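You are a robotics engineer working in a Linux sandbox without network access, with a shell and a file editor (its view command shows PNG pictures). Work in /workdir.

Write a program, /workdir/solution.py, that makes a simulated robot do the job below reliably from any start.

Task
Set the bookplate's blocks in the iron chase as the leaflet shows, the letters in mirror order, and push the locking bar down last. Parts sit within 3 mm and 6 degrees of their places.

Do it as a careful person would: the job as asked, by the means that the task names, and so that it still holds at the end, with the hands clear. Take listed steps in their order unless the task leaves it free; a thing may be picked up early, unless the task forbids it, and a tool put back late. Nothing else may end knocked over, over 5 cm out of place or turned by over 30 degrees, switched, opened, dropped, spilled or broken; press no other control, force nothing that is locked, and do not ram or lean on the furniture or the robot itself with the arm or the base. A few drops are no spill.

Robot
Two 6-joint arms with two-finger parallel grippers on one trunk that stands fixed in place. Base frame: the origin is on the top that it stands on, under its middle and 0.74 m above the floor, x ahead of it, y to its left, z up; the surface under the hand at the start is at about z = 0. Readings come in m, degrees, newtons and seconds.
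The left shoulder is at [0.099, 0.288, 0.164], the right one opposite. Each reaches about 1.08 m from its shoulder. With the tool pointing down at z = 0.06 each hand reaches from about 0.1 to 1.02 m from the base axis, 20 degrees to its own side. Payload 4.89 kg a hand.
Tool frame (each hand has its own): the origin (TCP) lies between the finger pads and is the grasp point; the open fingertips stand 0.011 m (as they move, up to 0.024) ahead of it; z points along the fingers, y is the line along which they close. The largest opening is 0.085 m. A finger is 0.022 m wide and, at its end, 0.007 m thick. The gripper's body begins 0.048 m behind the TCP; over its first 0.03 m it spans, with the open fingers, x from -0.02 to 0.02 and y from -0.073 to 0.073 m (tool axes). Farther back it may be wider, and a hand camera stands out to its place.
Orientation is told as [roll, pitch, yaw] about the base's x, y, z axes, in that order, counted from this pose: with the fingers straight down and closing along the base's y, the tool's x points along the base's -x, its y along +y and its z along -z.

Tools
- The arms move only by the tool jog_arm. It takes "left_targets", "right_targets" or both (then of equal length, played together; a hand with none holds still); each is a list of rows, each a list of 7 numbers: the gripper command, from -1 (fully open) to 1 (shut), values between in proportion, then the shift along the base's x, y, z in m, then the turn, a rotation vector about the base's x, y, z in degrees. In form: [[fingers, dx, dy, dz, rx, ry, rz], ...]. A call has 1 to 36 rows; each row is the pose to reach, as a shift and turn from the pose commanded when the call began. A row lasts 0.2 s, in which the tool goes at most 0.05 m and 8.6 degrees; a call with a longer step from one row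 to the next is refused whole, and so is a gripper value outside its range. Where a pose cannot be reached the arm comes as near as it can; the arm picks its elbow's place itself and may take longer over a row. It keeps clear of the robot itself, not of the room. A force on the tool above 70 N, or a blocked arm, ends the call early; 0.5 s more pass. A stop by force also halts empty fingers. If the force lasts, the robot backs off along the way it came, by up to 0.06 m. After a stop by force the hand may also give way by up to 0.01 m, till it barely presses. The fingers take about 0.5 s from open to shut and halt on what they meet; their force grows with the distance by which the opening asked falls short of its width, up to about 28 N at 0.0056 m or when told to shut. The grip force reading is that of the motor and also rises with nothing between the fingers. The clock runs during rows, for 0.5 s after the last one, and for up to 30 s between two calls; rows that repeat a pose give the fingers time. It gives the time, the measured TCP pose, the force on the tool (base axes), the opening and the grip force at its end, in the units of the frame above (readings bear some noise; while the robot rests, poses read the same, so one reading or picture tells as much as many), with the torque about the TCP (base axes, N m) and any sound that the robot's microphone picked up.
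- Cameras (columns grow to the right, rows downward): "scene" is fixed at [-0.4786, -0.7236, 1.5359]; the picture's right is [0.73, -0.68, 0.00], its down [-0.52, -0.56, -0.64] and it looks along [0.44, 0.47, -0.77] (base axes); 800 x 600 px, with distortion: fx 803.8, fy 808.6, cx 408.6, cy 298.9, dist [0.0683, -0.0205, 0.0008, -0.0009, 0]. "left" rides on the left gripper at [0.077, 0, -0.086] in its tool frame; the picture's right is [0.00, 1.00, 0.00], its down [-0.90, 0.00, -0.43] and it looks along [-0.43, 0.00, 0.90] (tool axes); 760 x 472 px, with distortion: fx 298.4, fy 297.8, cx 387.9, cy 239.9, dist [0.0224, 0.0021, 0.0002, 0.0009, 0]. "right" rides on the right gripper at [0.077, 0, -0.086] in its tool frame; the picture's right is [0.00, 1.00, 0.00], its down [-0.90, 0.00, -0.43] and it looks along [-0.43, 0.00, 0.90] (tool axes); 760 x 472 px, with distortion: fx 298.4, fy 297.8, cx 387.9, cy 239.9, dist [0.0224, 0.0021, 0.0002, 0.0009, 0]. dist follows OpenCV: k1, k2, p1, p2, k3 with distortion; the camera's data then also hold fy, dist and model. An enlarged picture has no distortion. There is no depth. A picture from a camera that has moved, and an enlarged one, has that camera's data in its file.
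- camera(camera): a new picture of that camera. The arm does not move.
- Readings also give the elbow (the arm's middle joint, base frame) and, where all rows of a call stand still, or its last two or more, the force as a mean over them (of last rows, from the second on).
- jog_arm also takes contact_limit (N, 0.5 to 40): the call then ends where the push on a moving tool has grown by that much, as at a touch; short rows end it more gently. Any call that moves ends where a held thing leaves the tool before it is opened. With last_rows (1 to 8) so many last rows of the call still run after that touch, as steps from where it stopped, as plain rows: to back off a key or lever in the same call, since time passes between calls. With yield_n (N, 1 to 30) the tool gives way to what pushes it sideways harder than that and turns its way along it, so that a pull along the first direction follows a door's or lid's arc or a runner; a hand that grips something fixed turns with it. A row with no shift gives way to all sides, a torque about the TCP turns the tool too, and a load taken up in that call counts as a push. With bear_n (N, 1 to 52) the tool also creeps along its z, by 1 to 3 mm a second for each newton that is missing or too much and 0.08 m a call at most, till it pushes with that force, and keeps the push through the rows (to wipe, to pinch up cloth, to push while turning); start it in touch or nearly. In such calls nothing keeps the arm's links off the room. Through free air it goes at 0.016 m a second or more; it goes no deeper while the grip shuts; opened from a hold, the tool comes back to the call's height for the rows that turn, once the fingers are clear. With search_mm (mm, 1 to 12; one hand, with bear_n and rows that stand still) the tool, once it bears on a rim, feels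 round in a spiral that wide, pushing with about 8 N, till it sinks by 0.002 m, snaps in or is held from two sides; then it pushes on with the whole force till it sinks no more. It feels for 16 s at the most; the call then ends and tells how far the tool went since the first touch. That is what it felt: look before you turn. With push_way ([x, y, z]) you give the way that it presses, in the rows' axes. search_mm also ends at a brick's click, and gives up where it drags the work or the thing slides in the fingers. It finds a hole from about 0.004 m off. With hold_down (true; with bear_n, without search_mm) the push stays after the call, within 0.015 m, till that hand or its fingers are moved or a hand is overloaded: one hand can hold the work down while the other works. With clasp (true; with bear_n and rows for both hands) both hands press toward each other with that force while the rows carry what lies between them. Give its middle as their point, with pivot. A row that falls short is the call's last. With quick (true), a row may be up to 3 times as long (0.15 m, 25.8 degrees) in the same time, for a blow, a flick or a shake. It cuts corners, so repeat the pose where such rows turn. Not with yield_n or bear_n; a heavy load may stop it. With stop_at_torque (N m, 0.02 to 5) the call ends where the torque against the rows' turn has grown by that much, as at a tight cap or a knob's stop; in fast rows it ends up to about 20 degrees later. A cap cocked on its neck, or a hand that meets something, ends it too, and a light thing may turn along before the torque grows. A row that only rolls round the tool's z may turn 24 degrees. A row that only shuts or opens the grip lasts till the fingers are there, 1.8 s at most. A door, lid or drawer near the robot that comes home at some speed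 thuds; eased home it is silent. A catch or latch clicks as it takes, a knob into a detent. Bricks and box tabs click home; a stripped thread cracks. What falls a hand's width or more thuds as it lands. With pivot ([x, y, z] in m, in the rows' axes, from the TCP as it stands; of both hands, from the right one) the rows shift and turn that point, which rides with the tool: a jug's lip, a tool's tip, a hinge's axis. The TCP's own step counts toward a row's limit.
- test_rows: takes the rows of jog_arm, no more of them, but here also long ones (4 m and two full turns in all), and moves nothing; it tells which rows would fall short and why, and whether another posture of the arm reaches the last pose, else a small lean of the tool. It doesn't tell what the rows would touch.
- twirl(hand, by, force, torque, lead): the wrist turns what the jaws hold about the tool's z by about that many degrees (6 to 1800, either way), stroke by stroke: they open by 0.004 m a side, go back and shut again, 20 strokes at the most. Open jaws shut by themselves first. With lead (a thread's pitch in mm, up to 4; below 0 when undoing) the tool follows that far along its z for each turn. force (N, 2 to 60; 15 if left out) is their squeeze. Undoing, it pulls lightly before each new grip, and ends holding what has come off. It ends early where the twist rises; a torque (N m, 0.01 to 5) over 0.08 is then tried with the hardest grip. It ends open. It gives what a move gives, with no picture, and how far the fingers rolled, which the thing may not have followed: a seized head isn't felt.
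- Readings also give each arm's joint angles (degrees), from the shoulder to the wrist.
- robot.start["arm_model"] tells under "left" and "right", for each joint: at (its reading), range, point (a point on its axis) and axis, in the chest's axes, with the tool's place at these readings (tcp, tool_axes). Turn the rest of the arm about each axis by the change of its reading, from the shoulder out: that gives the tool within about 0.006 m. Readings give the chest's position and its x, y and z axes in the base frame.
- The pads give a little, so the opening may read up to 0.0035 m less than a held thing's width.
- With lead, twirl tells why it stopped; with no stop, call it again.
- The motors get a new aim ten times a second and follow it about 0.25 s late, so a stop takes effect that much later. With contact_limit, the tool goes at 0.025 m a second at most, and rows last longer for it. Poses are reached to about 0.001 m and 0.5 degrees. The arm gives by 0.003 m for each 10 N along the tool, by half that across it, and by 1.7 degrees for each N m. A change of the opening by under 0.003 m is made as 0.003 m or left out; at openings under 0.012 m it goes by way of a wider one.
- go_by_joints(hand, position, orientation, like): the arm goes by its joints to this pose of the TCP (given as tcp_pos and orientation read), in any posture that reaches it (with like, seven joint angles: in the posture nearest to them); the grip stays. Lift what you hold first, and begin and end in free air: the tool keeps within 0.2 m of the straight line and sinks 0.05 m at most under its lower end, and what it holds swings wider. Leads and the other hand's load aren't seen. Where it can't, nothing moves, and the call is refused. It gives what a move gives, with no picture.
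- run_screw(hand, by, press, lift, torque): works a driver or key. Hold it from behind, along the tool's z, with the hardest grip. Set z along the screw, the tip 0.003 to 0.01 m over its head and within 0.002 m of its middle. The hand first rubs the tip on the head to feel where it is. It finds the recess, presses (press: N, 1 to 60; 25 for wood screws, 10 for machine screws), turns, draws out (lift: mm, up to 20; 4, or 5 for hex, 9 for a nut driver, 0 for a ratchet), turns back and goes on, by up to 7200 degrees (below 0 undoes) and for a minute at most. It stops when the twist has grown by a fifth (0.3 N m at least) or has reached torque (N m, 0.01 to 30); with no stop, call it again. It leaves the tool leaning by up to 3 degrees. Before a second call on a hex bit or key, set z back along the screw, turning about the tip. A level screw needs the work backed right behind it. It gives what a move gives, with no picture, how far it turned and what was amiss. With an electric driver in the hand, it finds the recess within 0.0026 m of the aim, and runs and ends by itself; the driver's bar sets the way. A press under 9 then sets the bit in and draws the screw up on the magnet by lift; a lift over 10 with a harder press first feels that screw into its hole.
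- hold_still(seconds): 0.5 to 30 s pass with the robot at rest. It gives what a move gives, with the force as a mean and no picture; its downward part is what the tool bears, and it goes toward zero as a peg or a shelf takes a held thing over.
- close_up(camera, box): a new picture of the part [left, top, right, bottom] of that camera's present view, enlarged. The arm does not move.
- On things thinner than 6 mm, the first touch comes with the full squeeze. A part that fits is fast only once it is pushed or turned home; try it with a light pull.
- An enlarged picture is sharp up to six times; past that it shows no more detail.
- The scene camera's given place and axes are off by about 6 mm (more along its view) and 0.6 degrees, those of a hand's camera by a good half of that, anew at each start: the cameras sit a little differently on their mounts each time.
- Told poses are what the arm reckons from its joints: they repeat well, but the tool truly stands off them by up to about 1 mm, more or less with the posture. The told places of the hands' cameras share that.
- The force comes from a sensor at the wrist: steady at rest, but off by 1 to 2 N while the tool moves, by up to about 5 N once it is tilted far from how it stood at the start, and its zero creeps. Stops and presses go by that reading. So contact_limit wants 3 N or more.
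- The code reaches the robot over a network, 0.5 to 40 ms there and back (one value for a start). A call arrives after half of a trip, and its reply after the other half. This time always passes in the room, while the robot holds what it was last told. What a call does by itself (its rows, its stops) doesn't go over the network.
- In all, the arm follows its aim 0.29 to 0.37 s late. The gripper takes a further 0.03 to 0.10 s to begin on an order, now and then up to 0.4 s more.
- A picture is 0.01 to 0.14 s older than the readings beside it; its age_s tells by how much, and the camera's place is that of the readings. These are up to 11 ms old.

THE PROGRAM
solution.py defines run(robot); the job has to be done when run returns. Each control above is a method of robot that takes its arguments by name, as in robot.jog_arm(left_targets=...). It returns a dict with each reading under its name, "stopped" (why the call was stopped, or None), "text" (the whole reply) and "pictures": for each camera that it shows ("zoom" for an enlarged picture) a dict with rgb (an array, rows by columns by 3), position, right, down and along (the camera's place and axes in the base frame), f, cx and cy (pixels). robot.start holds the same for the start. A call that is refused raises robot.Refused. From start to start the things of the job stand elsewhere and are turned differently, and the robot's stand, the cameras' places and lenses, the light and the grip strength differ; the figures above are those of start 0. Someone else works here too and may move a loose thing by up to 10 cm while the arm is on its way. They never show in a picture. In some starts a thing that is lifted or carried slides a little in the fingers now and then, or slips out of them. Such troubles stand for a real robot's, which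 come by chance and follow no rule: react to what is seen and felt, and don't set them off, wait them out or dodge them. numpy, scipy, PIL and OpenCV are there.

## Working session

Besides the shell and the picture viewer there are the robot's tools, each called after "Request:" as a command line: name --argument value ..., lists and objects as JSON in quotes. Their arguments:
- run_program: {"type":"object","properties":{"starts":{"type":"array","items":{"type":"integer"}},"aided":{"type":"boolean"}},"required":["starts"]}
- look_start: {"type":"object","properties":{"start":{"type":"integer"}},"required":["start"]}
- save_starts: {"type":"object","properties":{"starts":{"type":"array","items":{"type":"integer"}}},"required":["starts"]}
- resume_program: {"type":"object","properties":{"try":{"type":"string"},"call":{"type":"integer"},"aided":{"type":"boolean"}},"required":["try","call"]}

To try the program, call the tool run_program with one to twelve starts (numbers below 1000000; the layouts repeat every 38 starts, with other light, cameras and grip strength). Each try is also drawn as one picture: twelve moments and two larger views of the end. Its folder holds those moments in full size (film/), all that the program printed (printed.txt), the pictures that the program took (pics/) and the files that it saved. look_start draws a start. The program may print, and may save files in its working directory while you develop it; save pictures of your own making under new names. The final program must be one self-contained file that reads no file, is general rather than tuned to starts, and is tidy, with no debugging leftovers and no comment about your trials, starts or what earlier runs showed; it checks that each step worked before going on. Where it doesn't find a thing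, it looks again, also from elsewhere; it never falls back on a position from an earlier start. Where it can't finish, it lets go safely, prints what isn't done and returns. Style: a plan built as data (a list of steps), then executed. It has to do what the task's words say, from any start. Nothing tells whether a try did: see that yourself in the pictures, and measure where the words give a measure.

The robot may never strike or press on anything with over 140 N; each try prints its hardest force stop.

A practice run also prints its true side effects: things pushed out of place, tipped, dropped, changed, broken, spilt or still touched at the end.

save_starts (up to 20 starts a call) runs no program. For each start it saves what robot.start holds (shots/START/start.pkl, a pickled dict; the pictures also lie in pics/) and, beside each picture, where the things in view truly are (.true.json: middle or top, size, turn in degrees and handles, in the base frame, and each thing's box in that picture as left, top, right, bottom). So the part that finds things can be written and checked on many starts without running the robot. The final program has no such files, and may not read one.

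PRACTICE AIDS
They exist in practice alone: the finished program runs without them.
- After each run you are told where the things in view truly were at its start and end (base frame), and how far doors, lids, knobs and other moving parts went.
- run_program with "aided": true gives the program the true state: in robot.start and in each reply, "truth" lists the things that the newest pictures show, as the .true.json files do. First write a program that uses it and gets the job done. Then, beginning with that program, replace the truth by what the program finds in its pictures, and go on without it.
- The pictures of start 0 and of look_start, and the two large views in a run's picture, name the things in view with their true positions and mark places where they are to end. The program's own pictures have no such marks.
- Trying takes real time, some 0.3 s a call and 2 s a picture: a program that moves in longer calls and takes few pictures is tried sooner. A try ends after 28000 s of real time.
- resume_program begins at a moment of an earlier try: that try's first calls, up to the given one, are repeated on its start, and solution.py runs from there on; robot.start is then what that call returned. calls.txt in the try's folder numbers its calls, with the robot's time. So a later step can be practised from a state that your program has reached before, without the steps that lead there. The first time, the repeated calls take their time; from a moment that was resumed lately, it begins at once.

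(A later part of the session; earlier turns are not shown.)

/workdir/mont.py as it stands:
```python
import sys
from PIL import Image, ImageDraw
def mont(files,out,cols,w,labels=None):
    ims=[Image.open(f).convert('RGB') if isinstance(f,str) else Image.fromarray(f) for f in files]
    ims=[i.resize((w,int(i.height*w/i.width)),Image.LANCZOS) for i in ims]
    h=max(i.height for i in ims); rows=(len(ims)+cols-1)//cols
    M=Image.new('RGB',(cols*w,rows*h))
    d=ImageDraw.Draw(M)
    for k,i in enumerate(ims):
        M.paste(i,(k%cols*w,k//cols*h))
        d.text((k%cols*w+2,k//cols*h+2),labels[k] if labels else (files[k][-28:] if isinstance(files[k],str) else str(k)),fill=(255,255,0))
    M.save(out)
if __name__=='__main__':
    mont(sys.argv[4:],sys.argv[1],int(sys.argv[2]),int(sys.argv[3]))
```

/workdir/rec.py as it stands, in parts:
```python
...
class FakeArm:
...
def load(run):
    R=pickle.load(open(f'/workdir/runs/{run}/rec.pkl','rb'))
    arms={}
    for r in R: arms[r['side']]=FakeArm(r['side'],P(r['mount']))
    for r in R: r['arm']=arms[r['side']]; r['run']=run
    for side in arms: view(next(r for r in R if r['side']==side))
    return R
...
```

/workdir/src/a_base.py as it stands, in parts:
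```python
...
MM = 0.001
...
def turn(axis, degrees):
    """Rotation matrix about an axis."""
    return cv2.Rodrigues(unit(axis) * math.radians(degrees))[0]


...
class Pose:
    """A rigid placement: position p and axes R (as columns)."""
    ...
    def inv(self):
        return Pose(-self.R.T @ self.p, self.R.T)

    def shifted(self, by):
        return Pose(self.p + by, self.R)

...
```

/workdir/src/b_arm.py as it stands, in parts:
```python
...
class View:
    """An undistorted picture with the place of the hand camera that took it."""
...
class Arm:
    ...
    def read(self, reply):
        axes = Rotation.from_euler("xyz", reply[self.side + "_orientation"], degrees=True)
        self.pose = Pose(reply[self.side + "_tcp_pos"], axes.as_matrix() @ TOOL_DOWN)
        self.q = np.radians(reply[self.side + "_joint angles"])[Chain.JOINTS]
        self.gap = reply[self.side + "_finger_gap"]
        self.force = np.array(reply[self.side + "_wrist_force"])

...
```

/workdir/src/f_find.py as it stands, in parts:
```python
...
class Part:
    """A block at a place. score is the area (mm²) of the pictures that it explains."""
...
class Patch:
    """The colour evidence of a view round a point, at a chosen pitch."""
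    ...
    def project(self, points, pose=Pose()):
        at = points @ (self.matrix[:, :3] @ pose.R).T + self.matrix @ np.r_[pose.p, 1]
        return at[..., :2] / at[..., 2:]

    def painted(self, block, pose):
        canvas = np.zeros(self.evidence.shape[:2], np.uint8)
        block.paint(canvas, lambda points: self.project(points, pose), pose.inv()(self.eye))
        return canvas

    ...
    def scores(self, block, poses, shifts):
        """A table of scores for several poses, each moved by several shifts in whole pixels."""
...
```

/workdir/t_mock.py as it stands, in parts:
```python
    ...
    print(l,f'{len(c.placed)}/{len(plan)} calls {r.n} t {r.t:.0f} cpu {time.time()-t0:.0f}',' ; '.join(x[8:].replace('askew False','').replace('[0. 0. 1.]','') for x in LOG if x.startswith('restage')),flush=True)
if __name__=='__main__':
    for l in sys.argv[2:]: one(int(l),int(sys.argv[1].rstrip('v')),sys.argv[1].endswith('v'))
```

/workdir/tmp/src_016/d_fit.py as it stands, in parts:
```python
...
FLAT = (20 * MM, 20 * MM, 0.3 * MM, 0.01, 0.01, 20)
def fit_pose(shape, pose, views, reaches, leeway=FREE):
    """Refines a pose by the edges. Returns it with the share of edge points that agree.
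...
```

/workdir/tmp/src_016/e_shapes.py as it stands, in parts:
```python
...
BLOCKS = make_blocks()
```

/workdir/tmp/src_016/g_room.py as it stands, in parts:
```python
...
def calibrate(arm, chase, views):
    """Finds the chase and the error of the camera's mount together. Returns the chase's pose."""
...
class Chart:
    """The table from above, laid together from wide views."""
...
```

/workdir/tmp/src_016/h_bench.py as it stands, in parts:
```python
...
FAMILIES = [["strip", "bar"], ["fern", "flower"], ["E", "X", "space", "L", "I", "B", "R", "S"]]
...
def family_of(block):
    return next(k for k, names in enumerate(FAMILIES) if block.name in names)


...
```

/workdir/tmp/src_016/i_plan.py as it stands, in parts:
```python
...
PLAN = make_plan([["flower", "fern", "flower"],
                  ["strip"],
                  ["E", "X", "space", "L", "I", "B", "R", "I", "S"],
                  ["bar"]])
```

```bash
cd /workdir && python3 mont.py tmp/m.png 2 760 runs/016_start1/k729_proof.jpg runs/016_start1/k735_proof.jpg runs/016_start1/k586_proof.jpg runs/016_start5/k685_proof.jpg; ls runs/016_start1/pics | tail -5; ls runs/016_start1/pics | wc -l
```

```text
992_zoom.png
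995_zoom.json
995_zoom.png
998_zoom.json
998_zoom.png
636
```

View /workdir/tmp/m.png

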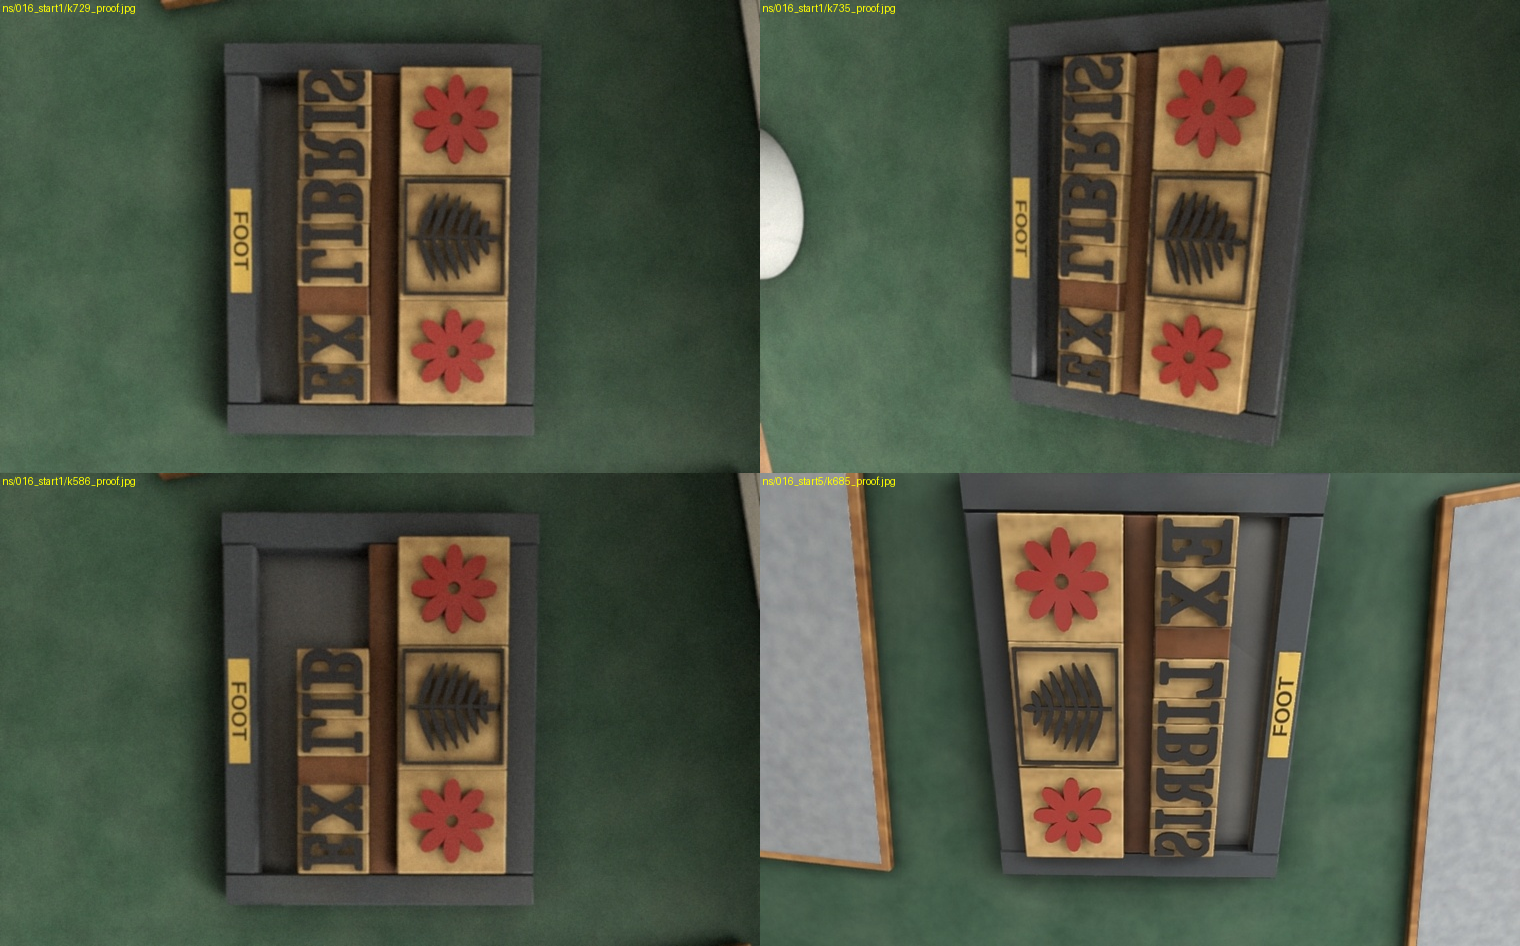

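```bash
cd /workdir && cat rec.py; cat runs/016_start1/pics/998_zoom.json; echo; grep -n close_up runs/016_start1/calls.txt | head -16 | cut -c1-140; head -c 600 runs/016_start1/printed.txt
```

```text
import pickle, glob, re, sys, types, os, numpy as np, cv2
cv2.setNumThreads(1)
np.set_printoptions(precision=1, suppress=True, linewidth=170)
FILES='a_base b_arm d_fit e_shapes f_find g_room h_bench i_plan j_grips k_handle l_job'.split()
S=types.ModuleType('S'); sys.modules['S']=S
S.debug=lambda *a:None; S.keep=lambda *a:None
exec(compile(''.join(open(f'/workdir/src/{f}.py').read() for f in FILES),'S','exec'),S.__dict__)
globals().update({k:v for k,v in vars(S).items() if not k.startswith('__')})
def P(x): return x and Pose(*x)
class FakeArm:
    def __init__(s,side,m): s.side=side; s.mount_error=m; s.gains=None
def load(run):
    R=pickle.load(open(f'/workdir/runs/{run}/rec.pkl','rb'))
    arms={}
    for r in R: arms[r['side']]=FakeArm(r['side'],P(r['mount']))
    for r in R: r['arm']=arms[r['side']]; r['run']=run
    for side in arms: view(next(r for r in R if r['side']==side))
    return R
def raw(r): return cv2.imdecode(r['jpg'],1)[:,:,::-1]
def view(r):
    p,R=r['told']
    return View(dict(rgb=raw(r),f=r['f'],cx=r['centre'][0],cy=r['centre'][1],position=p,right=R[:,0],down=R[:,1],along=R[:,2]),r['arm'],r['screens'].astype(float))
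def parts(r): return [Part(BLOCKS[n],P(p)) for n,p in r['loose']]+[Part(PLAN[k].block,P(r['chase'])@PLAN[k].place) for k in r['placed']]
def boards(r): return [Solid(P(p),h) for p,h in r['boards']]
def groups(R,name):
    "records of each call of a function"
    out=[];last=None
    for r in R:
        if name in r['stack']:
            key=(len(r['loose']),)
            if last is not None and out and len(out[-1])<4 and last[0]==key and np.linalg.norm(r['target']-last[1])<0.03: out[-1].append(r)
            else: out.append([r])
            last=(key,r['target'])
        else: last=None
    return out
def mont(ims,out,cols,w,labels=None):
    ims=[cv2.resize(np.uint8(np.clip(i,0,255)),(w,int(w*i.shape[0]/i.shape[1])),interpolation=cv2.INTER_AREA) for i in ims]
    h=max(i.shape[0] for i in ims); M=np.zeros((h*((len(ims)+cols-1)//cols),w*cols,3),np.uint8)
    for k,i in enumerate(ims):
        i=i.copy()
        if labels: cv2.putText(i,str(labels[k]),(3,12),0,0.42,(255,255,0),1,cv2.LINE_AA)
        M[k//cols*h:k//cols*h+i.shape[0],k%cols*w:k%cols*w+w]=i
    cv2.imwrite(out,M[:,:,::-1])
def draw(v,shape,pose):
    im=np.uint8(np.clip(v.rgb,0,255)).copy(); m=match_edges(v,shape,pose,0.0005)
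    if m:
        for p,w in zip(v.project(pose(m.points)),m.weights): cv2.circle(im,tuple(np.int32(p*16)),24,(0,255,255) if w>.2 else (255,0,0),-1,cv2.LINE_AA,4)
    return im
{"position": [0.3801, -0.4404, 0.4403], "right": [-0.0097, 0.9838, 0.1791], "down": [0.9774, -0.0285, 0.2096], "along": [0.2114, 0.177, -0.9612], "f": 489.4, "cx": 378.9, "cy": 387.0, "age_s": 0.036}
10:10 15.5 s close_up
13:13 16.9 s close_up
20:20 34.1 s close_up
23:23 35.5 s close_up
26:26 41.8 s close_up
29:29 45.1 s close_up
32:32 48.4 s close_up
35:35 51.7 s close_up
44:44 78.2 s close_up
47:47 81.5 s close_up
50:50 84.7 s close_up
53:53 88.0 s close_up
56:56 90.4 s close_up
59:59 92.3 s close_up
62:62 99.0 s close_up
65:65 100.8 s close_up
   1    2    reply: None | left joints allow a turn about the tool's z of: [170.0, -170.0] | {'left_tcp_pos': [0.6247, 0.2708, 0.3398], 'left_finger_gap': 0.0853, 'right_tcp_pos': [0.5734, -0.2394, 0.2664], 'right_finger_gap': 0.0853}
   2    3    reply: None | left joints allow a turn about the tool's z of: [170.0, -170.0] | {'left_tcp_pos': [0.5509, 0.271, 0.3396], 'left_finger_gap': 0.0853, 'right_tcp_pos': [0.5734, -0.2394, 0.2664], 'right_finger_gap': 0.0853}
   3    4    reply: None | right joints allow a turn about the tool's z of: [170.0, -180.0] | {'left_tcp_pos': [0.5495, 0.2708, 0.3
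```

```bash
cd /workdir && cat > t_proof.py <<'EOF'
from rec import *
import json, time
from PIL import Image
def oldview(run,n,arm):
    d=json.load(open(f'runs/{run}/pics/{n:03d}_zoom.json')); d['rgb']=np.array(Image.open(f'runs/{run}/pics/{n:03d}_zoom.png').convert('RGB'))
    return View(d,arm,np.array([[0,0,-5,0.01]]))
def dataset(run):
    ns=[int(l.split()[0]) for l in open(f'runs/{run}/calls.txt') if 'close_up' in l]
    L,R=FakeArm('left',Pose()),FakeArm('right',Pose())
    wide=[oldview(run,n,L) for n in ns[:2]]+[oldview(run,n,R) for n in ns[2:4]]
    sc,chase=Chart(wide).chase()
    chase=calibrate(R,chase,[oldview(run,n,R) for n in ns[4:8]])
    chase=calibrate(L,chase,[oldview(run,n,L) for n in ns[8:12]])
    out=[];count=0;lines=open(f'runs/{run}/printed.txt').read().split('\n')
    names=[s.block.name for s in PLAN]; last=-1
    for n in sorted(int(f[1:-10]) for f in os.listdir(f'runs/{run}') if f.endswith('_proof.jpg')):
        k=ns.index(n); best=None
        got=[l.split()[4] for l in lines if l.split()[:1]==[str(n)] and ' proof ' in l]
        for arm in (L,R):
            vs=[oldview(run,m,arm) for m in ns[k-1:k+1]]
            pose,fit=fit_pose(Chase,chase,vs,np.array([4,2.5,1.5,1,0.7])*MM,FLAT)
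            if not best or fit>best[0]: best=(fit,pose,arm)
        if got and got[-1] in names[last+1:last+2]: last+=1
        out.append((n,ns[k-1:k+1],best[2].side,Pose([*best[1].p[:2],0],turn(Z,best[1].yaw)),best[0],last))
    return dict(left=L,right=R),out
if __name__=='__main__':
    D={}
    for run in ['016_start0','016_start1','016_start3','016_start5','016_start20']:
        arms,out=dataset(run)
        D[run]=({s:((a.mount_error.p,a.mount_error.R),a.gains) for s,a in arms.items()},[(n,m,s,(c.p,c.R),f,l) for n,m,s,c,f,l in out])
        print(run,[(n,s[0],round(f,2),l) for n,m,s,c,f,l in out])
    pickle.dump(D,open('tmp/proofs.pkl','wb'))
EOF
time python3 t_proof.py
```

```text
Traceback (most recent call last):
  File "/workdir/t_proof.py", line 29, in <module>
    arms,out=dataset(run)
             ~~~~~~~^^^^^
  File "/workdir/t_proof.py", line 10, in dataset
    wide=[oldview(run,n,L) for n in ns[:2]]+[oldview(run,n,R) for n in ns[2:4]]
          ~~~~~~~^^^^^^^^^
  File "/workdir/t_proof.py", line 5, in oldview
    d=json.load(open(f'runs/{run}/pics/{n:03d}_zoom.json')); d['rgb']=np.array(Image.open(f'runs/{run}/pics/{n:03d}_zoom.png').convert('RGB'))
                ~~~~^^^^^^^^^^^^^^^^^^^^^^^^^^^^^^^^^^^^^^
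FileNotFoundError: [Errno 2] No such file or directory: 'runs/016_start0/pics/010_zoom.json'

real	0m0.679s
user	0m0.664s
sys	0m0.095s
```

```bash
cd /workdir && ls runs/016_start0/pics | sort -n | head -12 | tr '\n' ' '; grep close_up runs/016_start0/calls.txt | head -5;  ls runs/016_start0/pics | sort -n | tail -4; grep close_up runs/016_start0/calls.txt | tail -2; grep -c close_up runs/016_start0/calls.txt; ls runs/016_start0/pics | grep -c zoom.png
```

```text
000_left.json 000_left.png 000_right.json 000_right.png 000_scene.json 000_scene.png 012_zoom.json 012_zoom.png 015_zoom.json 015_zoom.png 025_zoom.json 025_zoom.png 10 16.2 s close_up
13 17.7 s close_up
20 35.2 s close_up
23 36.7 s close_up
26 42.3 s close_up
1745_zoom.json
1745_zoom.png
1746_zoom.json
1746_zoom.png
1671 2733.1 s close_up
1672 2733.1 s close_up
324
324
```

```bash
cd /workdir && python3 - <<'EOF'
s=open('t_proof.py').read()
s=s.replace("def oldview(run,n,arm):\n","def oldview(run,n,arm):\n    n=dict(zip([int(l.split()[0]) for l in open(f'runs/{run}/calls.txt') if 'close_up' in l],sorted(int(f[:-9]) for f in os.listdir(f'runs/{run}/pics') if f.endswith('zoom.png'))))[n]\n")
open('t_proof.py','w').write(s)
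EOF
time python3 t_proof.py
```

```text
016_start0 [(181, 'r', 0.89, 0), (210, 'r', 0.92, 1), (278, 'r', 0.82, 2), (313, 'r', 0.97, 3), (417, 'l', 0.85, 4), (444, 'l', 0.84, 5), (646, 'r', 0.96, 6), (673, 'r', 0.97, 7), (679, 'r', 0.96, 7), (956, 'l', 0.85, 8), (962, 'l', 0.94, 8), (1009, 'l', 0.85, 9), (1015, 'l', 0.87, 9), (1042, 'l', 0.84, 10), (1048, 'l', 0.95, 10), (1079, 'r', 0.96, 11), (1085, 'r', 0.96, 11), (1252, 'l', 0.85, 12), (1258, 'l', 0.93, 12)]
016_start1 [(190, 'r', 0.97, 0), (217, 'r', 0.89, 1), (245, 'r', 0.89, 2), (326, 'r', 0.97, 3), (358, 'l', 0.92, 4), (385, 'l', 0.86, 5), (412, 'l', 0.93, 6), (418, 'l', 0.85, 6), (475, 'l', 0.9, 7), (481, 'l', 0.79, 7), (553, 'l', 0.93, 8), (559, 'l', 0.83, 8), (586, 'r', 0.83, 9), (592, 'l', 0.81, 9), (619, 'l', 0.88, 10), (625, 'l', 0.87, 10), (673, 'l', 0.9, 11), (679, 'l', 0.86, 11), (729, 'l', 0.82, 12), (735, 'l', 0.77, 12)]
016_start3 [(180, 'r', 0.84, 0), (207, 'r', 0.83, 1), (235, 'r', 0.74, 2), (565, 'r', 0.81, 3), (596, 'l', 0.94, 4), (623, 'l', 0.9, 5), (931, 'r', 0.86, 6), (937, 'r', 0.82, 6), (988, 'l', 0.86, 7), (994, 'l', 0.63, 7), (1051, 'l', 0.89, 8), (1057, 'l', 0.63, 8), (1085, 'l', 0.83, 9), (1091, 'l', 0.61, 9), (1123, 'r', 0.89, 10), (1129, 'r', 0.58, 10)]
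016_start5 [(168, 'r', 0.97, 0), (195, 'r', 0.96, 1), (223, 'r', 0.96, 2), (258, 'r', 0.95, 3), (290, 'l', 0.89, 4), (317, 'l', 0.96, 5), (349, 'r', 0.96, 6), (355, 'r', 0.92, 6), (424, 'r', 0.97, 7), (430, 'r', 0.97, 7), (457, 'r', 0.97, 8), (463, 'r', 0.94, 8), (494, 'l', 0.96, 9), (500, 'l', 0.92, 9), (572, 'r', 0.97, 10), (578, 'r', 0.94, 10), (609, 'l', 0.84, 11), (615, 'l', 0.91, 11), (685, 'r', 0.97, 12), (691, 'r', 0.93, 12)]
016_start20 [(195, 'r', 0.89, 0)]
real	0m21.627s
user	0m20.950s
sys	0m0.608s
```

```bash
cd /workdir && cat >> src/f_find.py <<'EOF'


def read_face(block, place, views, play):
    """A block where its face shows best round a place; of spots that are as good, at the nearest."""
    face = block.face
    top = place.shifted(Z * (block.half[2] - face.half[2]))
    steps = np.arange(-play, play + 1)
    offsets = np.array(list(itertools.product(steps, steps, (0, 5, 10) if block.rims else (0,))))
    spins = np.arange(-4, 5) * min(3.0, 0.08 / face.radius)
    poses = [top @ Pose(R=turn(Z, spin)) for spin in spins]
    table = 0
    for view in views:
        patch = Patch(view, top.p, 1.1 * face.radius + (1.5 * play + 6) * MM, face.radius / 50)
        shifts = np.int32(np.round(patch.project(top(offsets * MM)) - patch.project(top.p)))
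        area = patch.area * np.count_nonzero(patch.painted(face, top))
        table = table + patch.scores(face, poses, shifts) / area / len(views)
    penalty = 0.015 * np.linalg.norm(offsets, axis=1) + 0.005 * np.abs(spins)[:, None]
    k, at = np.unravel_index((table - penalty).argmax(), table.shape)
    return Part(block, place @ Pose(offsets[at] * MM, turn(Z, spins[k])), likeness=table[k, at])
EOF
cat > t_proof2.py <<'EOF'
from t_proof import *
D=pickle.load(open('tmp/proofs.pkl','rb'))
import collections
stat=collections.defaultdict(list); t0=time.time()
for run,(A,out) in D.items():
    arms={}
    for s,(m,g) in A.items(): arms[s]=FakeArm(s,P(m)); arms[s].gains=g
    for n,ms,s,c,f,last in out:
        vs=[oldview(run,m,arms[s]) for m in ms]; c=P(c); line=[]
        for k,step in enumerate(PLAN[:last+2]):
            place=c@step.place
            p=read_face(step.block,place,vs,8); off=place.inv()@p.pose
            rec=(run,n,*np.round(off.p/MM),round(off.yaw),round(float(p.likeness),2))
            stat[(k,k<=last)].append(rec)
            if k==last and step.block.rims:
                riv=[]
                for name in FAMILIES[family_of(step.block)]:
                    b=BLOCKS[name]
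                    for t in (0,) if b.two_way else (0,180):
                        if b is step.block and not t: continue
                        riv.append((round(float(read_face(b,place@Pose(R=turn(Z,t)),vs,4).likeness),2),name,t))
                line=(step.block.name,round(float(p.likeness),2),sorted(riv)[::-1][:3]); print(run[4:],n,line)
print(time.time()-t0)
for key in sorted(stat):
    a=np.array([r[2:] for r in stat[key]],float)
    print(PLAN[key[0]].block.name,key[1],len(a),'min',a.min(0)[:4],'max',a.max(0)[:4],'like %.2f %.2f'%(a[:,4].min(),a[:,4].max()))
    if key[1]:
        for r in stat[key]:
            if np.hypot(r[2],r[3])>2.9 or r[4] or abs(r[5])>4 or r[6]<.4: print('     ',r[:2],np.array(r[2:]))
EOF
time python3 t_proof2.py
```

```text
start0 181 ('flower', 0.87, [(-0.1, 'fern', 180), (-0.11, 'fern', 0)])
start0 210 ('fern', 0.61, [(0.42, 'fern', 180), (0.12, 'flower', 0)])
start0 278 ('flower', 0.88, [(-0.07, 'fern', 180), (-0.07, 'fern', 0)])
start0 417 ('E', 0.64, [(0.56, 'S', 0), (0.5, 'B', 0), (0.49, 'S', 180)])
start0 444 ('X', 0.76, [(0.75, 'X', 180), (0.56, 'E', 180), (0.55, 'E', 0)])
start0 673 ('L', 0.75, [(0.74, 'I', 0), (0.41, 'E', 0), (0.38, 'S', 0)])
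start0 679 ('L', 0.73, [(0.69, 'I', 0), (0.38, 'E', 0), (0.33, 'S', 0)])
start0 956 ('I', 0.72, [(0.5, 'L', 180), (0.36, 'L', 0), (0.36, 'E', 180)])
start0 962 ('I', 0.7, [(0.45, 'L', 180), (0.36, 'E', 180), (0.35, 'S', 0)])
start0 1009 ('B', 0.77, [(0.65, 'E', 0), (0.58, 'R', 0), (0.57, 'S', 0)])
start0 1015 ('B', 0.74, [(0.64, 'E', 0), (0.6, 'I', 0), (0.53, 'S', 0)])
start0 1042 ('R', 0.77, [(0.66, 'E', 0), (0.63, 'R', 180), (0.63, 'B', 0)])
start0 1048 ('R', 0.76, [(0.65, 'B', 0), (0.63, 'E', 0), (0.59, 'R', 180)])
start0 1079 ('I', 0.8, [(0.55, 'L', 180), (0.41, 'E', 0), (0.41, 'B', 0)])
start0 1085 ('I', 0.77, [(0.48, 'L', 180), (0.36, 'L', 0), (0.36, 'E', 0)])
start0 1252 ('S', 0.73, [(0.69, 'S', 180), (0.46, 'E', 0), (0.41, 'B', 0)])
start0 1258 ('S', 0.76, [(0.67, 'S', 180), (0.45, 'E', 0), (0.43, 'B', 0)])
start1 190 ('flower', 0.88, [(-0.05, 'fern', 180), (-0.06, 'fern', 0)])
start1 217 ('fern', 0.59, [(0.43, 'fern', 180), (0.11, 'flower', 0)])
start1 245 ('flower', 0.89, [(-0.01, 'fern', 180), (-0.01, 'fern', 0)])
start1 358 ('E', 0.68, [(0.56, 'S', 0), (0.55, 'B', 0), (0.5, 'R', 0)])
start1 385 ('X', 0.83, [(0.8, 'X', 180), (0.58, 'E', 180), (0.57, 'E', 0)])
start1 475 ('L', 0.76, [(0.7, 'I', 0), (0.38, 'E', 0), (0.37, 'S', 0)])
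start1 481 ('L', 0.64, [(0.58, 'I', 0), (0.29, 'E', 0), (0.24, 'S', 0)])
start1 553 ('I', 0.76, [(0.52, 'L', 180), (0.44, 'L', 0), (0.37, 'E', 180)])
start1 559 ('I', 0.65, [(0.43, 'L', 180), (0.27, 'E', 180), (0.25, 'L', 0)])
start1 586 ('B', 0.72, [(0.65, 'E', 0), (0.6, 'R', 0), (0.58, 'S', 0)])
start1 592 ('B', 0.66, [(0.57, 'E', 0), (0.49, 'I', 0), (0.48, 'S', 0)])
start1 619 ('R', 0.75, [(0.63, 'B', 0), (0.61, 'E', 0), (0.6, 'R', 180)])
start1 625 ('R', 0.7, [(0.57, 'B', 0), (0.56, 'E', 0), (0.55, 'R', 180)])
start1 673 ('I', 0.8, [(0.55, 'L', 180), (0.44, 'B', 0), (0.41, 'L', 0)])
start1 679 ('I', 0.66, [(0.46, 'L', 180), (0.3, 'E', 0), (0.28, 'L', 0)])
start1 729 ('S', 0.76, [(0.68, 'S', 180), (0.5, 'B', 0), (0.47, 'E', 0)])
start1 735 ('S', 0.67, [(0.62, 'S', 180), (0.45, 'E', 0), (0.4, 'B', 0)])
start3 180 ('flower', 0.87, [(-0.06, 'fern', 180), (-0.07, 'fern', 0)])
start3 207 ('fern', 0.58, [(0.41, 'fern', 180), (0.15, 'flower', 0)])
start3 235 ('flower', 0.87, [(-0.06, 'fern', 0), (-0.07, 'fern', 180)])
start3 596 ('E', 0.56, [(0.47, 'B', 0), (0.44, 'S', 0), (0.41, 'S', 180)])
start3 623 ('X', 0.72, [(0.74, 'X', 180), (0.5, 'E', 0), (0.49, 'R', 180)])
start3 988 ('L', 0.65, [(0.6, 'I', 0), (0.3, 'E', 0), (0.25, 'B', 0)])
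start3 994 ('L', 0.57, [(0.57, 'I', 0), (0.28, 'E', 0), (0.27, 'L', 180)])
start3 1051 ('I', 0.65, [(0.44, 'L', 180), (0.32, 'L', 0), (0.29, 'E', 180)])
start3 1057 ('I', 0.59, [(0.37, 'L', 180), (0.24, 'L', 0), (0.21, 'E', 180)])
start3 1085 ('B', 0.69, [(0.58, 'E', 0), (0.52, 'R', 0), (0.52, 'I', 0)])
start3 1091 ('B', 0.66, [(0.59, 'E', 0), (0.57, 'I', 0), (0.52, 'S', 0)])
start3 1123 ('R', 0.78, [(0.64, 'R', 180), (0.64, 'E', 0), (0.63, 'B', 0)])
start3 1129 ('R', 0.75, [(0.63, 'B', 0), (0.6, 'R', 180), (0.6, 'E', 0)])
start5 168 ('flower', 0.86, [(-0.08, 'fern', 180), (-0.09, 'fern', 0)])
start5 195 ('fern', 0.57, [(0.38, 'fern', 180), (0.15, 'flower', 0)])
start5 223 ('flower', 0.9, [(-0.06, 'fern', 180), (-0.07, 'fern', 0)])
start5 290 ('E', 0.62, [(0.49, 'B', 0), (0.47, 'S', 180), (0.47, 'S', 0)])
start5 317 ('X', 0.72, [(0.7, 'X', 180), (0.48, 'E', 0), (0.47, 'E', 180)])
start5 424 ('L', 0.73, [(0.69, 'I', 0), (0.34, 'E', 0), (0.3, 'S', 180)])
start5 430 ('L', 0.65, [(0.59, 'I', 0), (0.29, 'E', 0), (0.22, 'S', 180)])
start5 457 ('I', 0.72, [(0.5, 'L', 180), (0.39, 'L', 0), (0.32, 'E', 180)])
start5 463 ('I', 0.62, [(0.44, 'L', 180), (0.25, 'L', 0), (0.22, 'S', 0)])
start5 494 ('B', 0.58, [(0.49, 'E', 0), (0.46, 'I', 0), (0.42, 'R', 0)])
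start5 500 ('B', 0.67, [(0.59, 'E', 0), (0.56, 'I', 0), (0.48, 'S', 0)])
start5 572 ('R', 0.75, [(0.6, 'R', 180), (0.6, 'E', 0), (0.58, 'B', 0)])
start5 578 ('R', 0.73, [(0.58, 'E', 0), (0.58, 'B', 0), (0.56, 'R', 180)])
start5 609 ('I', 0.68, [(0.44, 'L', 180), (0.29, 'L', 0), (0.28, 'B', 0)])
start5 615 ('I', 0.67, [(0.44, 'L', 180), (0.28, 'L', 0), (0.25, 'E', 0)])
start5 685 ('S', 0.7, [(0.67, 'S', 180), (0.47, 'E', 0), (0.42, 'B', 0)])
start5 691 ('S', 0.63, [(0.58, 'S', 180), (0.41, 'E', 0), (0.39, 'B', 0)])
start20 195 ('flower', 0.84, [(-0.09, 'fern', 180), (-0.11, 'fern', 0)])
87.61743378639221
flower True 76 min [-2. -1.  0.  0.] max [0. 1. 0. 0.] like 0.73 0.90
fern False 5 min [2. 0. 0. 0.] max [8. 4. 0. 0.] like -0.45 -0.19
fern True 71 min [-1.  0.  0. -2.] max [1. 0. 0. 2.] like 0.49 0.64
flower False 4 min [8. 0. 0. 0.] max [8. 1. 0. 0.] like -0.71 -0.68
flower True 67 min [-1.  0.  0.  0.] max [1. 0. 0. 0.] like 0.86 0.90
strip False 4 min [0. 8. 0. 0.] max [0. 8. 0. 3.] like -0.49 -0.46
strip True 63 min [ 0.  0.  0. -1.] max [0. 1. 0. 2.] like 0.49 0.86
E False 4 min [0. 2. 0. 0.] max [3. 3. 0. 0.] like -0.28 0.03
E True 59 min [-2.  0.  0.  0.] max [0. 1. 0. 0.] like 0.41 0.75
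X False 4 min [1. 2. 0. 0.] max [2. 3. 0. 0.] like -0.30 -0.11
X True 55 min [-1.  0.  0.  0.] max [1. 1. 0. 0.] like 0.54 0.83
space False 4 min [7. 8. 0. 0.] max [7. 8. 0. 0.] like -0.10 -0.04
space True 51 min [-1.  0.  0.  0.] max [1. 2. 0. 0.] like 0.85 0.96
L False 7 min [-2. -4.  0.  0.] max [3. 4. 0. 0.] like -0.45 -0.25
L True 44 min [ 0. -1.  0.  0.] max [1. 1. 0. 0.] like 0.57 0.80
I False 8 min [ 2. -4.  0. -3.] max [8. 1. 5. 6.] like -0.15 0.25
I True 36 min [ 0. -1.  0.  0.] max [2. 1. 0. 0.] like 0.59 0.84
B False 8 min [ 1. -1.  0.  0.] max [5. 3. 0. 0.] like -0.21 0.09
B True 28 min [ 0. -1.  0.  0.] max [2. 1. 0. 3.] like 0.58 0.84
R False 8 min [ 2. -4.  0.  0.] max [4. 3. 0. 0.] like -0.32 -0.01
R True 20 min [0. 0. 0. 0.] max [2. 1. 0. 0.] like 0.70 0.84
I False 8 min [ 3.  1.  0. -3.] max [5. 3. 0. 3.] like -0.08 0.19
I True 12 min [1. 0. 0. 0.] max [2. 1. 0. 0.] like 0.66 0.80
S False 6 min [ 2. -4.  0.  0.] max [3. 3. 0. 0.] like -0.08 0.18
S True 6 min [1. 0. 0. 0.] max [2. 1. 0. 0.] like 0.63 0.76
bar False 6 min [-1.  7.  0. -3.] max [1. 8. 0. 4.] like -0.52 -0.19
real	1m28.143s
user	2m42.103s
sys	0m10.412s
```

```bash
cd /workdir && W=230 ./lg 016_start10 | tail -32; echo; W=230 ./lg 016_start3 | grep -A3 "Trying" | cut -c1-200 | head -70
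```

```text
 386  585   proof False space [1. 3. 0.] [0. 0. 0.] fit 1.00 like 0.88
 386  585   proof True L [0.6 0.4 0.2] [ 1.  -2.1  0. ] fit 0.64 like 0.69
 392  589 chase [-0.  -0.   0.6] -0.02 fit 0.87
 397  611 restage shifts I left lean 45 [0. 0. 1.] left 0 askew True
 399  614 hover I [0.1 1.2 0.3] [ 0.6  0.8 -0.5] fit 0.93 like 0.87/0.89
 401  619 gripped I gap 11.9 of 35.0 [0.7 0.3 6.5]
Trying again: the arm fell short
Trying again: the arm fell short
Trying again: the arm fell short
Trying again: the arm fell short
Trying again: the arm fell short
Trying again: the arm fell short
Trying again: the arm fell short
Trying again: the arm fell short
Trying again: the arm fell short
Traceback (most recent call last):
  File "solution.py", line 2093, in run
    try: _run(_Spy(robot))
         ~~~~^^^^^^^^^^^^^
  File "solution.py", line 2058, in run
    compositor.clear_hands()
    ~~~~~~~~~~~~~~~~~~~~~~^^
  File "solution.py", line 1776, in clear_hands
    arm.move(arm.pose.shifted(Z * max(0.01, 0.04 - arm.pose(self.hold.load[:, :3])[:, 2].min())), 10 * MM)
    ~~~~~~~~^^^^^^^^^^^^^^^^^^^^^^^^^^^^^^^^^^^^^^^^^^^^^^^^^^^^^^^^^^^^^^^^^^^^^^^^^^^^^^^^^^^^^^^^^^^^^^
  File "solution.py", line 309, in move
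    self.play(self.line(self.pose, goal, step))
    ~~~~~~~~~^^^^^^^^^^^^^^^^^^^^^^^^^^^^^^^^^^
  File "solution.py", line 294, in play
    raise Trouble("the arm fell short")
<run_path>.Trouble: the arm fell short
 411  627 END cpu 69 wall 861

Trying again: the strip block met nothing at its place
 257  398 put down strip [ 360. -140.   15.] True [ 0.1  0.  -3.1]
 285  448 seen strip [ 358.7 -139.6   14.9] yaw 172.3 tilt 0.0 flat 1 like 0.57 fit 0.87 score 1960 [('bar', 90, -1746)] 2
 288  451 hover strip [-1.1 -0.1 -0.4] [-0.2 -0.3 -0.1] fit 0.97 like 0.51/0.57
--
Trying again: the strip block met nothing at its place
 306  484 put down strip [ 360. -140.   15.] True [ 0.2  0.1 -3.5]
 334  537 seen strip [ 359.7 -140.4   15.2] yaw 172.4 tilt 0.0 flat 1 like 0.55 fit 0.89 score 1905 [('bar', 94, -1697)] 2
 337  540 hover strip [ 0.2 -0.1 -0.4] [-0.1 -0.3 -0. ] fit 0.97 like 0.57/0.55
--
Trying again: the strip block met nothing at its place
 355  572 put down strip [ 360. -140.   15.] True [ 0.2  0.2 -2.8]
 383  620 seen strip [ 359.  -139.5   14.6] yaw 172.5 tilt 0.0 flat 1 like 0.58 fit 0.94 score 2005 [('bar', 88, -1686)] 2
 386  623 hover strip [-1.  -0.1 -0.3] [-0.1 -0.2 -0. ] fit 0.97 like 0.55/0.58
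--
Trying again: the strip block met nothing at its place
 404  655 put down strip [ 360. -140.   15.] True [ 0.1 -0.2 -2.6]
 432  705 seen strip [ 359.2 -140.2   14.6] yaw 172.5 tilt 0.0 flat 1 like 0.57 fit 0.93 score 1985 [('bar', 93, -1706)] 2
 435  708 hover strip [-1.2 -0.  -0.3] [-0.2 -0.3 -0. ] fit 0.96 like 0.54/0.57
--
Trying again: the strip block met nothing at its place
 453  740 put down strip [ 360. -140.   15.] True [ 0.5 -0.  -3.4]
 481  794 seen strip [ 360.1 -140.    14.7] yaw 172.4 tilt 0.0 flat 1 like 0.57 fit 0.89 score 1968 [('strip', 2, -1722)] 2
 484  797 hover strip [ 0.1 -0.1 -0.4] [-0.1 -0.3 -0. ] fit 0.97 like 0.56/0.57
--
Trying again: the strip block met nothing at its place
 502  828 put down strip [ 360. -140.   15.] True [ 0.2  0.1 -3.4]
 530  876 seen strip [ 358.7 -139.8   14.7] yaw 172.0 tilt 0.0 flat 1 like 0.56 fit 0.74 score 1886 [('bar', 89, -1640)] 2
 533  879 hover strip [-1.1  0.1 -0.3] [-0.2 -0.3 -0. ] fit 0.97 like 0.50/0.56
--
Trying again: the space block has slid in the fingers
 646 1078 put down space [ 380. -140.   18.] True [ 0.5  0.1 -0.1]
 674 1130 seen space [ 381.5 -140.2   17.8] yaw -5.5 tilt 0.0 flat 1 like 0.49 fit 0.51 score 377 [('space', 90, 249)] 2
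 677 1132 hover space [ 0.   0.2 -0.9] [-0.4 -1.9 -1.2] fit 0.82 like 0.57/0.49
--
Trying again: the space block has slid in the fingers
 692 1151 put down space [ 380. -140.   18.] True [ 0.5 -0.1 -0.9]
 720 1205 seen space [ 380.4 -139.9   17.8] yaw -5.7 tilt 0.0 flat 1 like 0.49 fit 0.42 score 375 [('space', 90, 244)] 2
 723 1208 hover space [ 0.5 -0.1 -1. ] [-0.6 -1.8 -2.1] fit 0.83 like 0.57/0.49
--
Trying again: the space block has slid in the fingers
 738 1226 put down space [ 380. -140.   18.] True [ 0.7  0.5 -0.6]
 766 1275 seen space [ 380.  -139.4   18. ] yaw -6.3 tilt 0.0 flat 1 like 0.51 fit 0.43 score 386 [('space', 90, 259)] 2
 769 1278 hover space [ 0.3 -0.2 -0.8] [-0.5 -2.  -2.1] fit 0.79 like 0.55/0.51
--
Trying again: the space block has slid in the fingers
 784 1296 put down space [ 380. -140.   18.] True [0.2 0.3 0.4]
 812 1348 seen space [ 379.9 -139.3   17.9] yaw 174.0 tilt 0.0 flat 1 like 0.50 fit 0.41 score 383 [('space', 90, 257)] 2
 815 1350 hover space [ 0.4 -0.  -0.9] [-0.4 -1.9 -2.1] fit 0.82 like 0.55/0.50
--
Trying again: the space block has slid in the fingers
 830 1369 put down space [ 380. -140.   18.] True [ 0.3 -0.2 -0.3]
 858 1423 seen space [ 380.  -140.    17.9] yaw -6.8 tilt 0.0 flat 1 like 0.50 fit 0.45 score 387 [('space', 90, 243)] 2
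 861 1426 hover space [ 0.1  0.2 -0.7] [-0.3 -2.1 -2. ] fit 0.84 like 0.55/0.50
--
Trying again: the space block has slid in the fingers
 876 1445 put down space [ 380. -140.   18.] True [-0.  -0.4  0.3]
 904 1493 seen space [ 380.  -140.3   17.9] yaw -7.0 tilt 0.0 flat 1 like 0.50 fit 0.52 score 390 [('space', 90, 256)] 2
 907 1496 hover space [ 0.5 -0.1 -0.9] [-0.5 -1.8 -2. ] fit 0.82 like 0.54/0.50
--
Trying again: the chase is no longer where it was
1150 1893 put down I [180.  40.  10.] True [ 0.5 -0.4 -0.1]
1178 1946 seen I [179.7  39.    9.7] yaw 172.7 tilt 0.0 flat 1 like 0.79 fit 0.74 score 603 [('L', 0, 286)] 2
1181 1948 hover I [-1.2  0.4  0.2] [-0.3  0.6  0.2] fit 0.77 like 0.63/0.79
--
Trying again: the chase is no longer where it was
1195 1967 put down I [180.  40.  10.] True [ 0.6 -0.4  0.4]
1223 2023 seen I [180.2  39.1   9.5] yaw 173.0 tilt 0.0 flat 1 like 0.79 fit 0.65 score 587 [('L', 0, 279)] 2
1226 2026 hover I [-1.4  0.4  0.2] [-0.3  0.7 -0.3] fit 0.79 like 0.67/0.79
--
```

```bash
cd /workdir && awk '$1>=398 && $1<=404' runs/016_start10/printed.txt | cut -c1-520; W=200 ./lg 016_start3 236 256;  W=200 ./lg 016_start3 536 566
```

```text
 398  614    reply: None | left joints allow a turn about the tool's z of: [0.0, -10.0] | {'left_tcp_pos': [0.1655, 0.364, 0.0631], 'left_finger_gap': 0.0528, 'right_tcp_pos': [-0.2825, -0.727, 0.4999], 'right_finger_gap': 0.0853}
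 399  614 hover I [0.1 1.2 0.3] [ 0.6  0.8 -0.5] fit 0.93 like 0.87/0.89
 400  617    reply: None | left joints allow a turn about the tool's z of: [10.0, -20.0] | {'left_tcp_pos': [0.1662, 0.3642, 0.027], 'left_finger_gap': 0.0528, 'right_tcp_pos': [-0.2825, -0.727, 0.4999], 'right_finger_gap': 0.0853}
 401  619    reply: None | left joints allow a turn about the tool's z of: [150.0, -190.0] | {'left_tcp_pos': [0.1663, 0.3641, 0.027], 'left_finger_gap': 0.0119, 'right_tcp_pos': [-0.2825, -0.727, 0.4999], 'right_finger_gap': 0.0853}
 401  619 gripped I gap 11.9 of 35.0 [0.7 0.3 6.5]
 402  620    reply: None | left hand out of reach, approached as far as the arm can: row 2 (row 2: the arm would meet the robot's body; short by 0.007 m and 0.0 degrees) left joints allow a turn about the tool's z of: [0.0, -40.0] | {'left_tcp_pos': [0.1662, 0.3639, 0.0391], 'left_finger_gap': 0.0119, 'right_tcp_pos': [-0.2824, -0.727, 0.4999], 'right_finger_gap': 0.0853}
 403  621    reply: None | left hand out of reach, approached as far as the arm can: row 1 (row 1: the arm would meet the robot's body; short by 0.008 m and 0.0 degrees) left joints allow a turn about the tool's z of: [0.0, -40.0] | {'left_tcp_pos': [0.1662, 0.3639, 0.0395], 'left_finger_gap': 0.0119, 'right_tcp_pos': [-0.2825, -0.727, 0.4999], 'right_finger_gap': 0.0853}
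 404  622    reply: None | left hand out of reach, approached as far as the arm can: row 1 (row 1: the arm would meet the robot's body; short by 0.009 m and 0.0 degrees) left joints allow a turn about the tool's z of: [0.0, -40.0] | {'left_tcp_pos': [0.1662, 0.3639, 0.0395], 'left_finger_gap': 0.0119, 'right_tcp_pos': [-0.2825, -0.727, 0.4999], 'right_finger_gap': 0.0853}
 239  365 hover strip [ 0.3 -0.2 -0.2] [-0.1 -1.2 -0.4] fit 0.75 like 0.72/0.65
 241  370 gripped strip gap 14.1 of 14.0 [ 0.   0.6 -0.1]
 247  376 chase [-0.1 -0.2 -0.4] 0.05 fit 0.86
 248  376 in hand firm  strip [ 0.8 -0.5 -0. ] [ 0. -0.  0.] fit 0.64 like 0.63
 248  376 in hand slid * strip [ 0.8  0.1 -5.4] [-0.   1.1  0.2] fit 1.00 like 0.69
 252  389   bump [1. 0. 0.] False [  7.7 -13.9  13. ] [ 0.1  0.2 -1. ]
Trying again: the strip block met nothing at its place
 541  890 chase [ 0.1 -0.2 -0.3] -0.07 fit 0.90
 542  890 in hand firm * strip [ 0.6 -0.3 -0. ] [ 0. -0. -0.] fit 0.82 like 0.70
 542  890 in hand slid  strip [ 0.7  0.1 -4.4] [-0.   1.9  0.2] fit 1.00 like 0.71
 546  900   bump [1. 0. 0.] True [  1.6 -14.3  13.3] [-0.3  0.1 -0.6]
 548  905   levelled True [  0.8 -15.2   5.3] [-0.2  0.7 -0.9]
 550  909   bump [-0. -0. -1.] True [  0.7 -14.8  -0.8] [0.5 0.7 0.8]
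 557  926   pushed True [-0.3  1.  -0. ] [ 0.3 -1.1 -1.1]
 565  932 chase [-0.2  1.   0.8] 0.07 fit 0.83
 565  932   proof True strip [1. 1. 0.] [0. 0. 0.] fit 1.00 like 0.80
```

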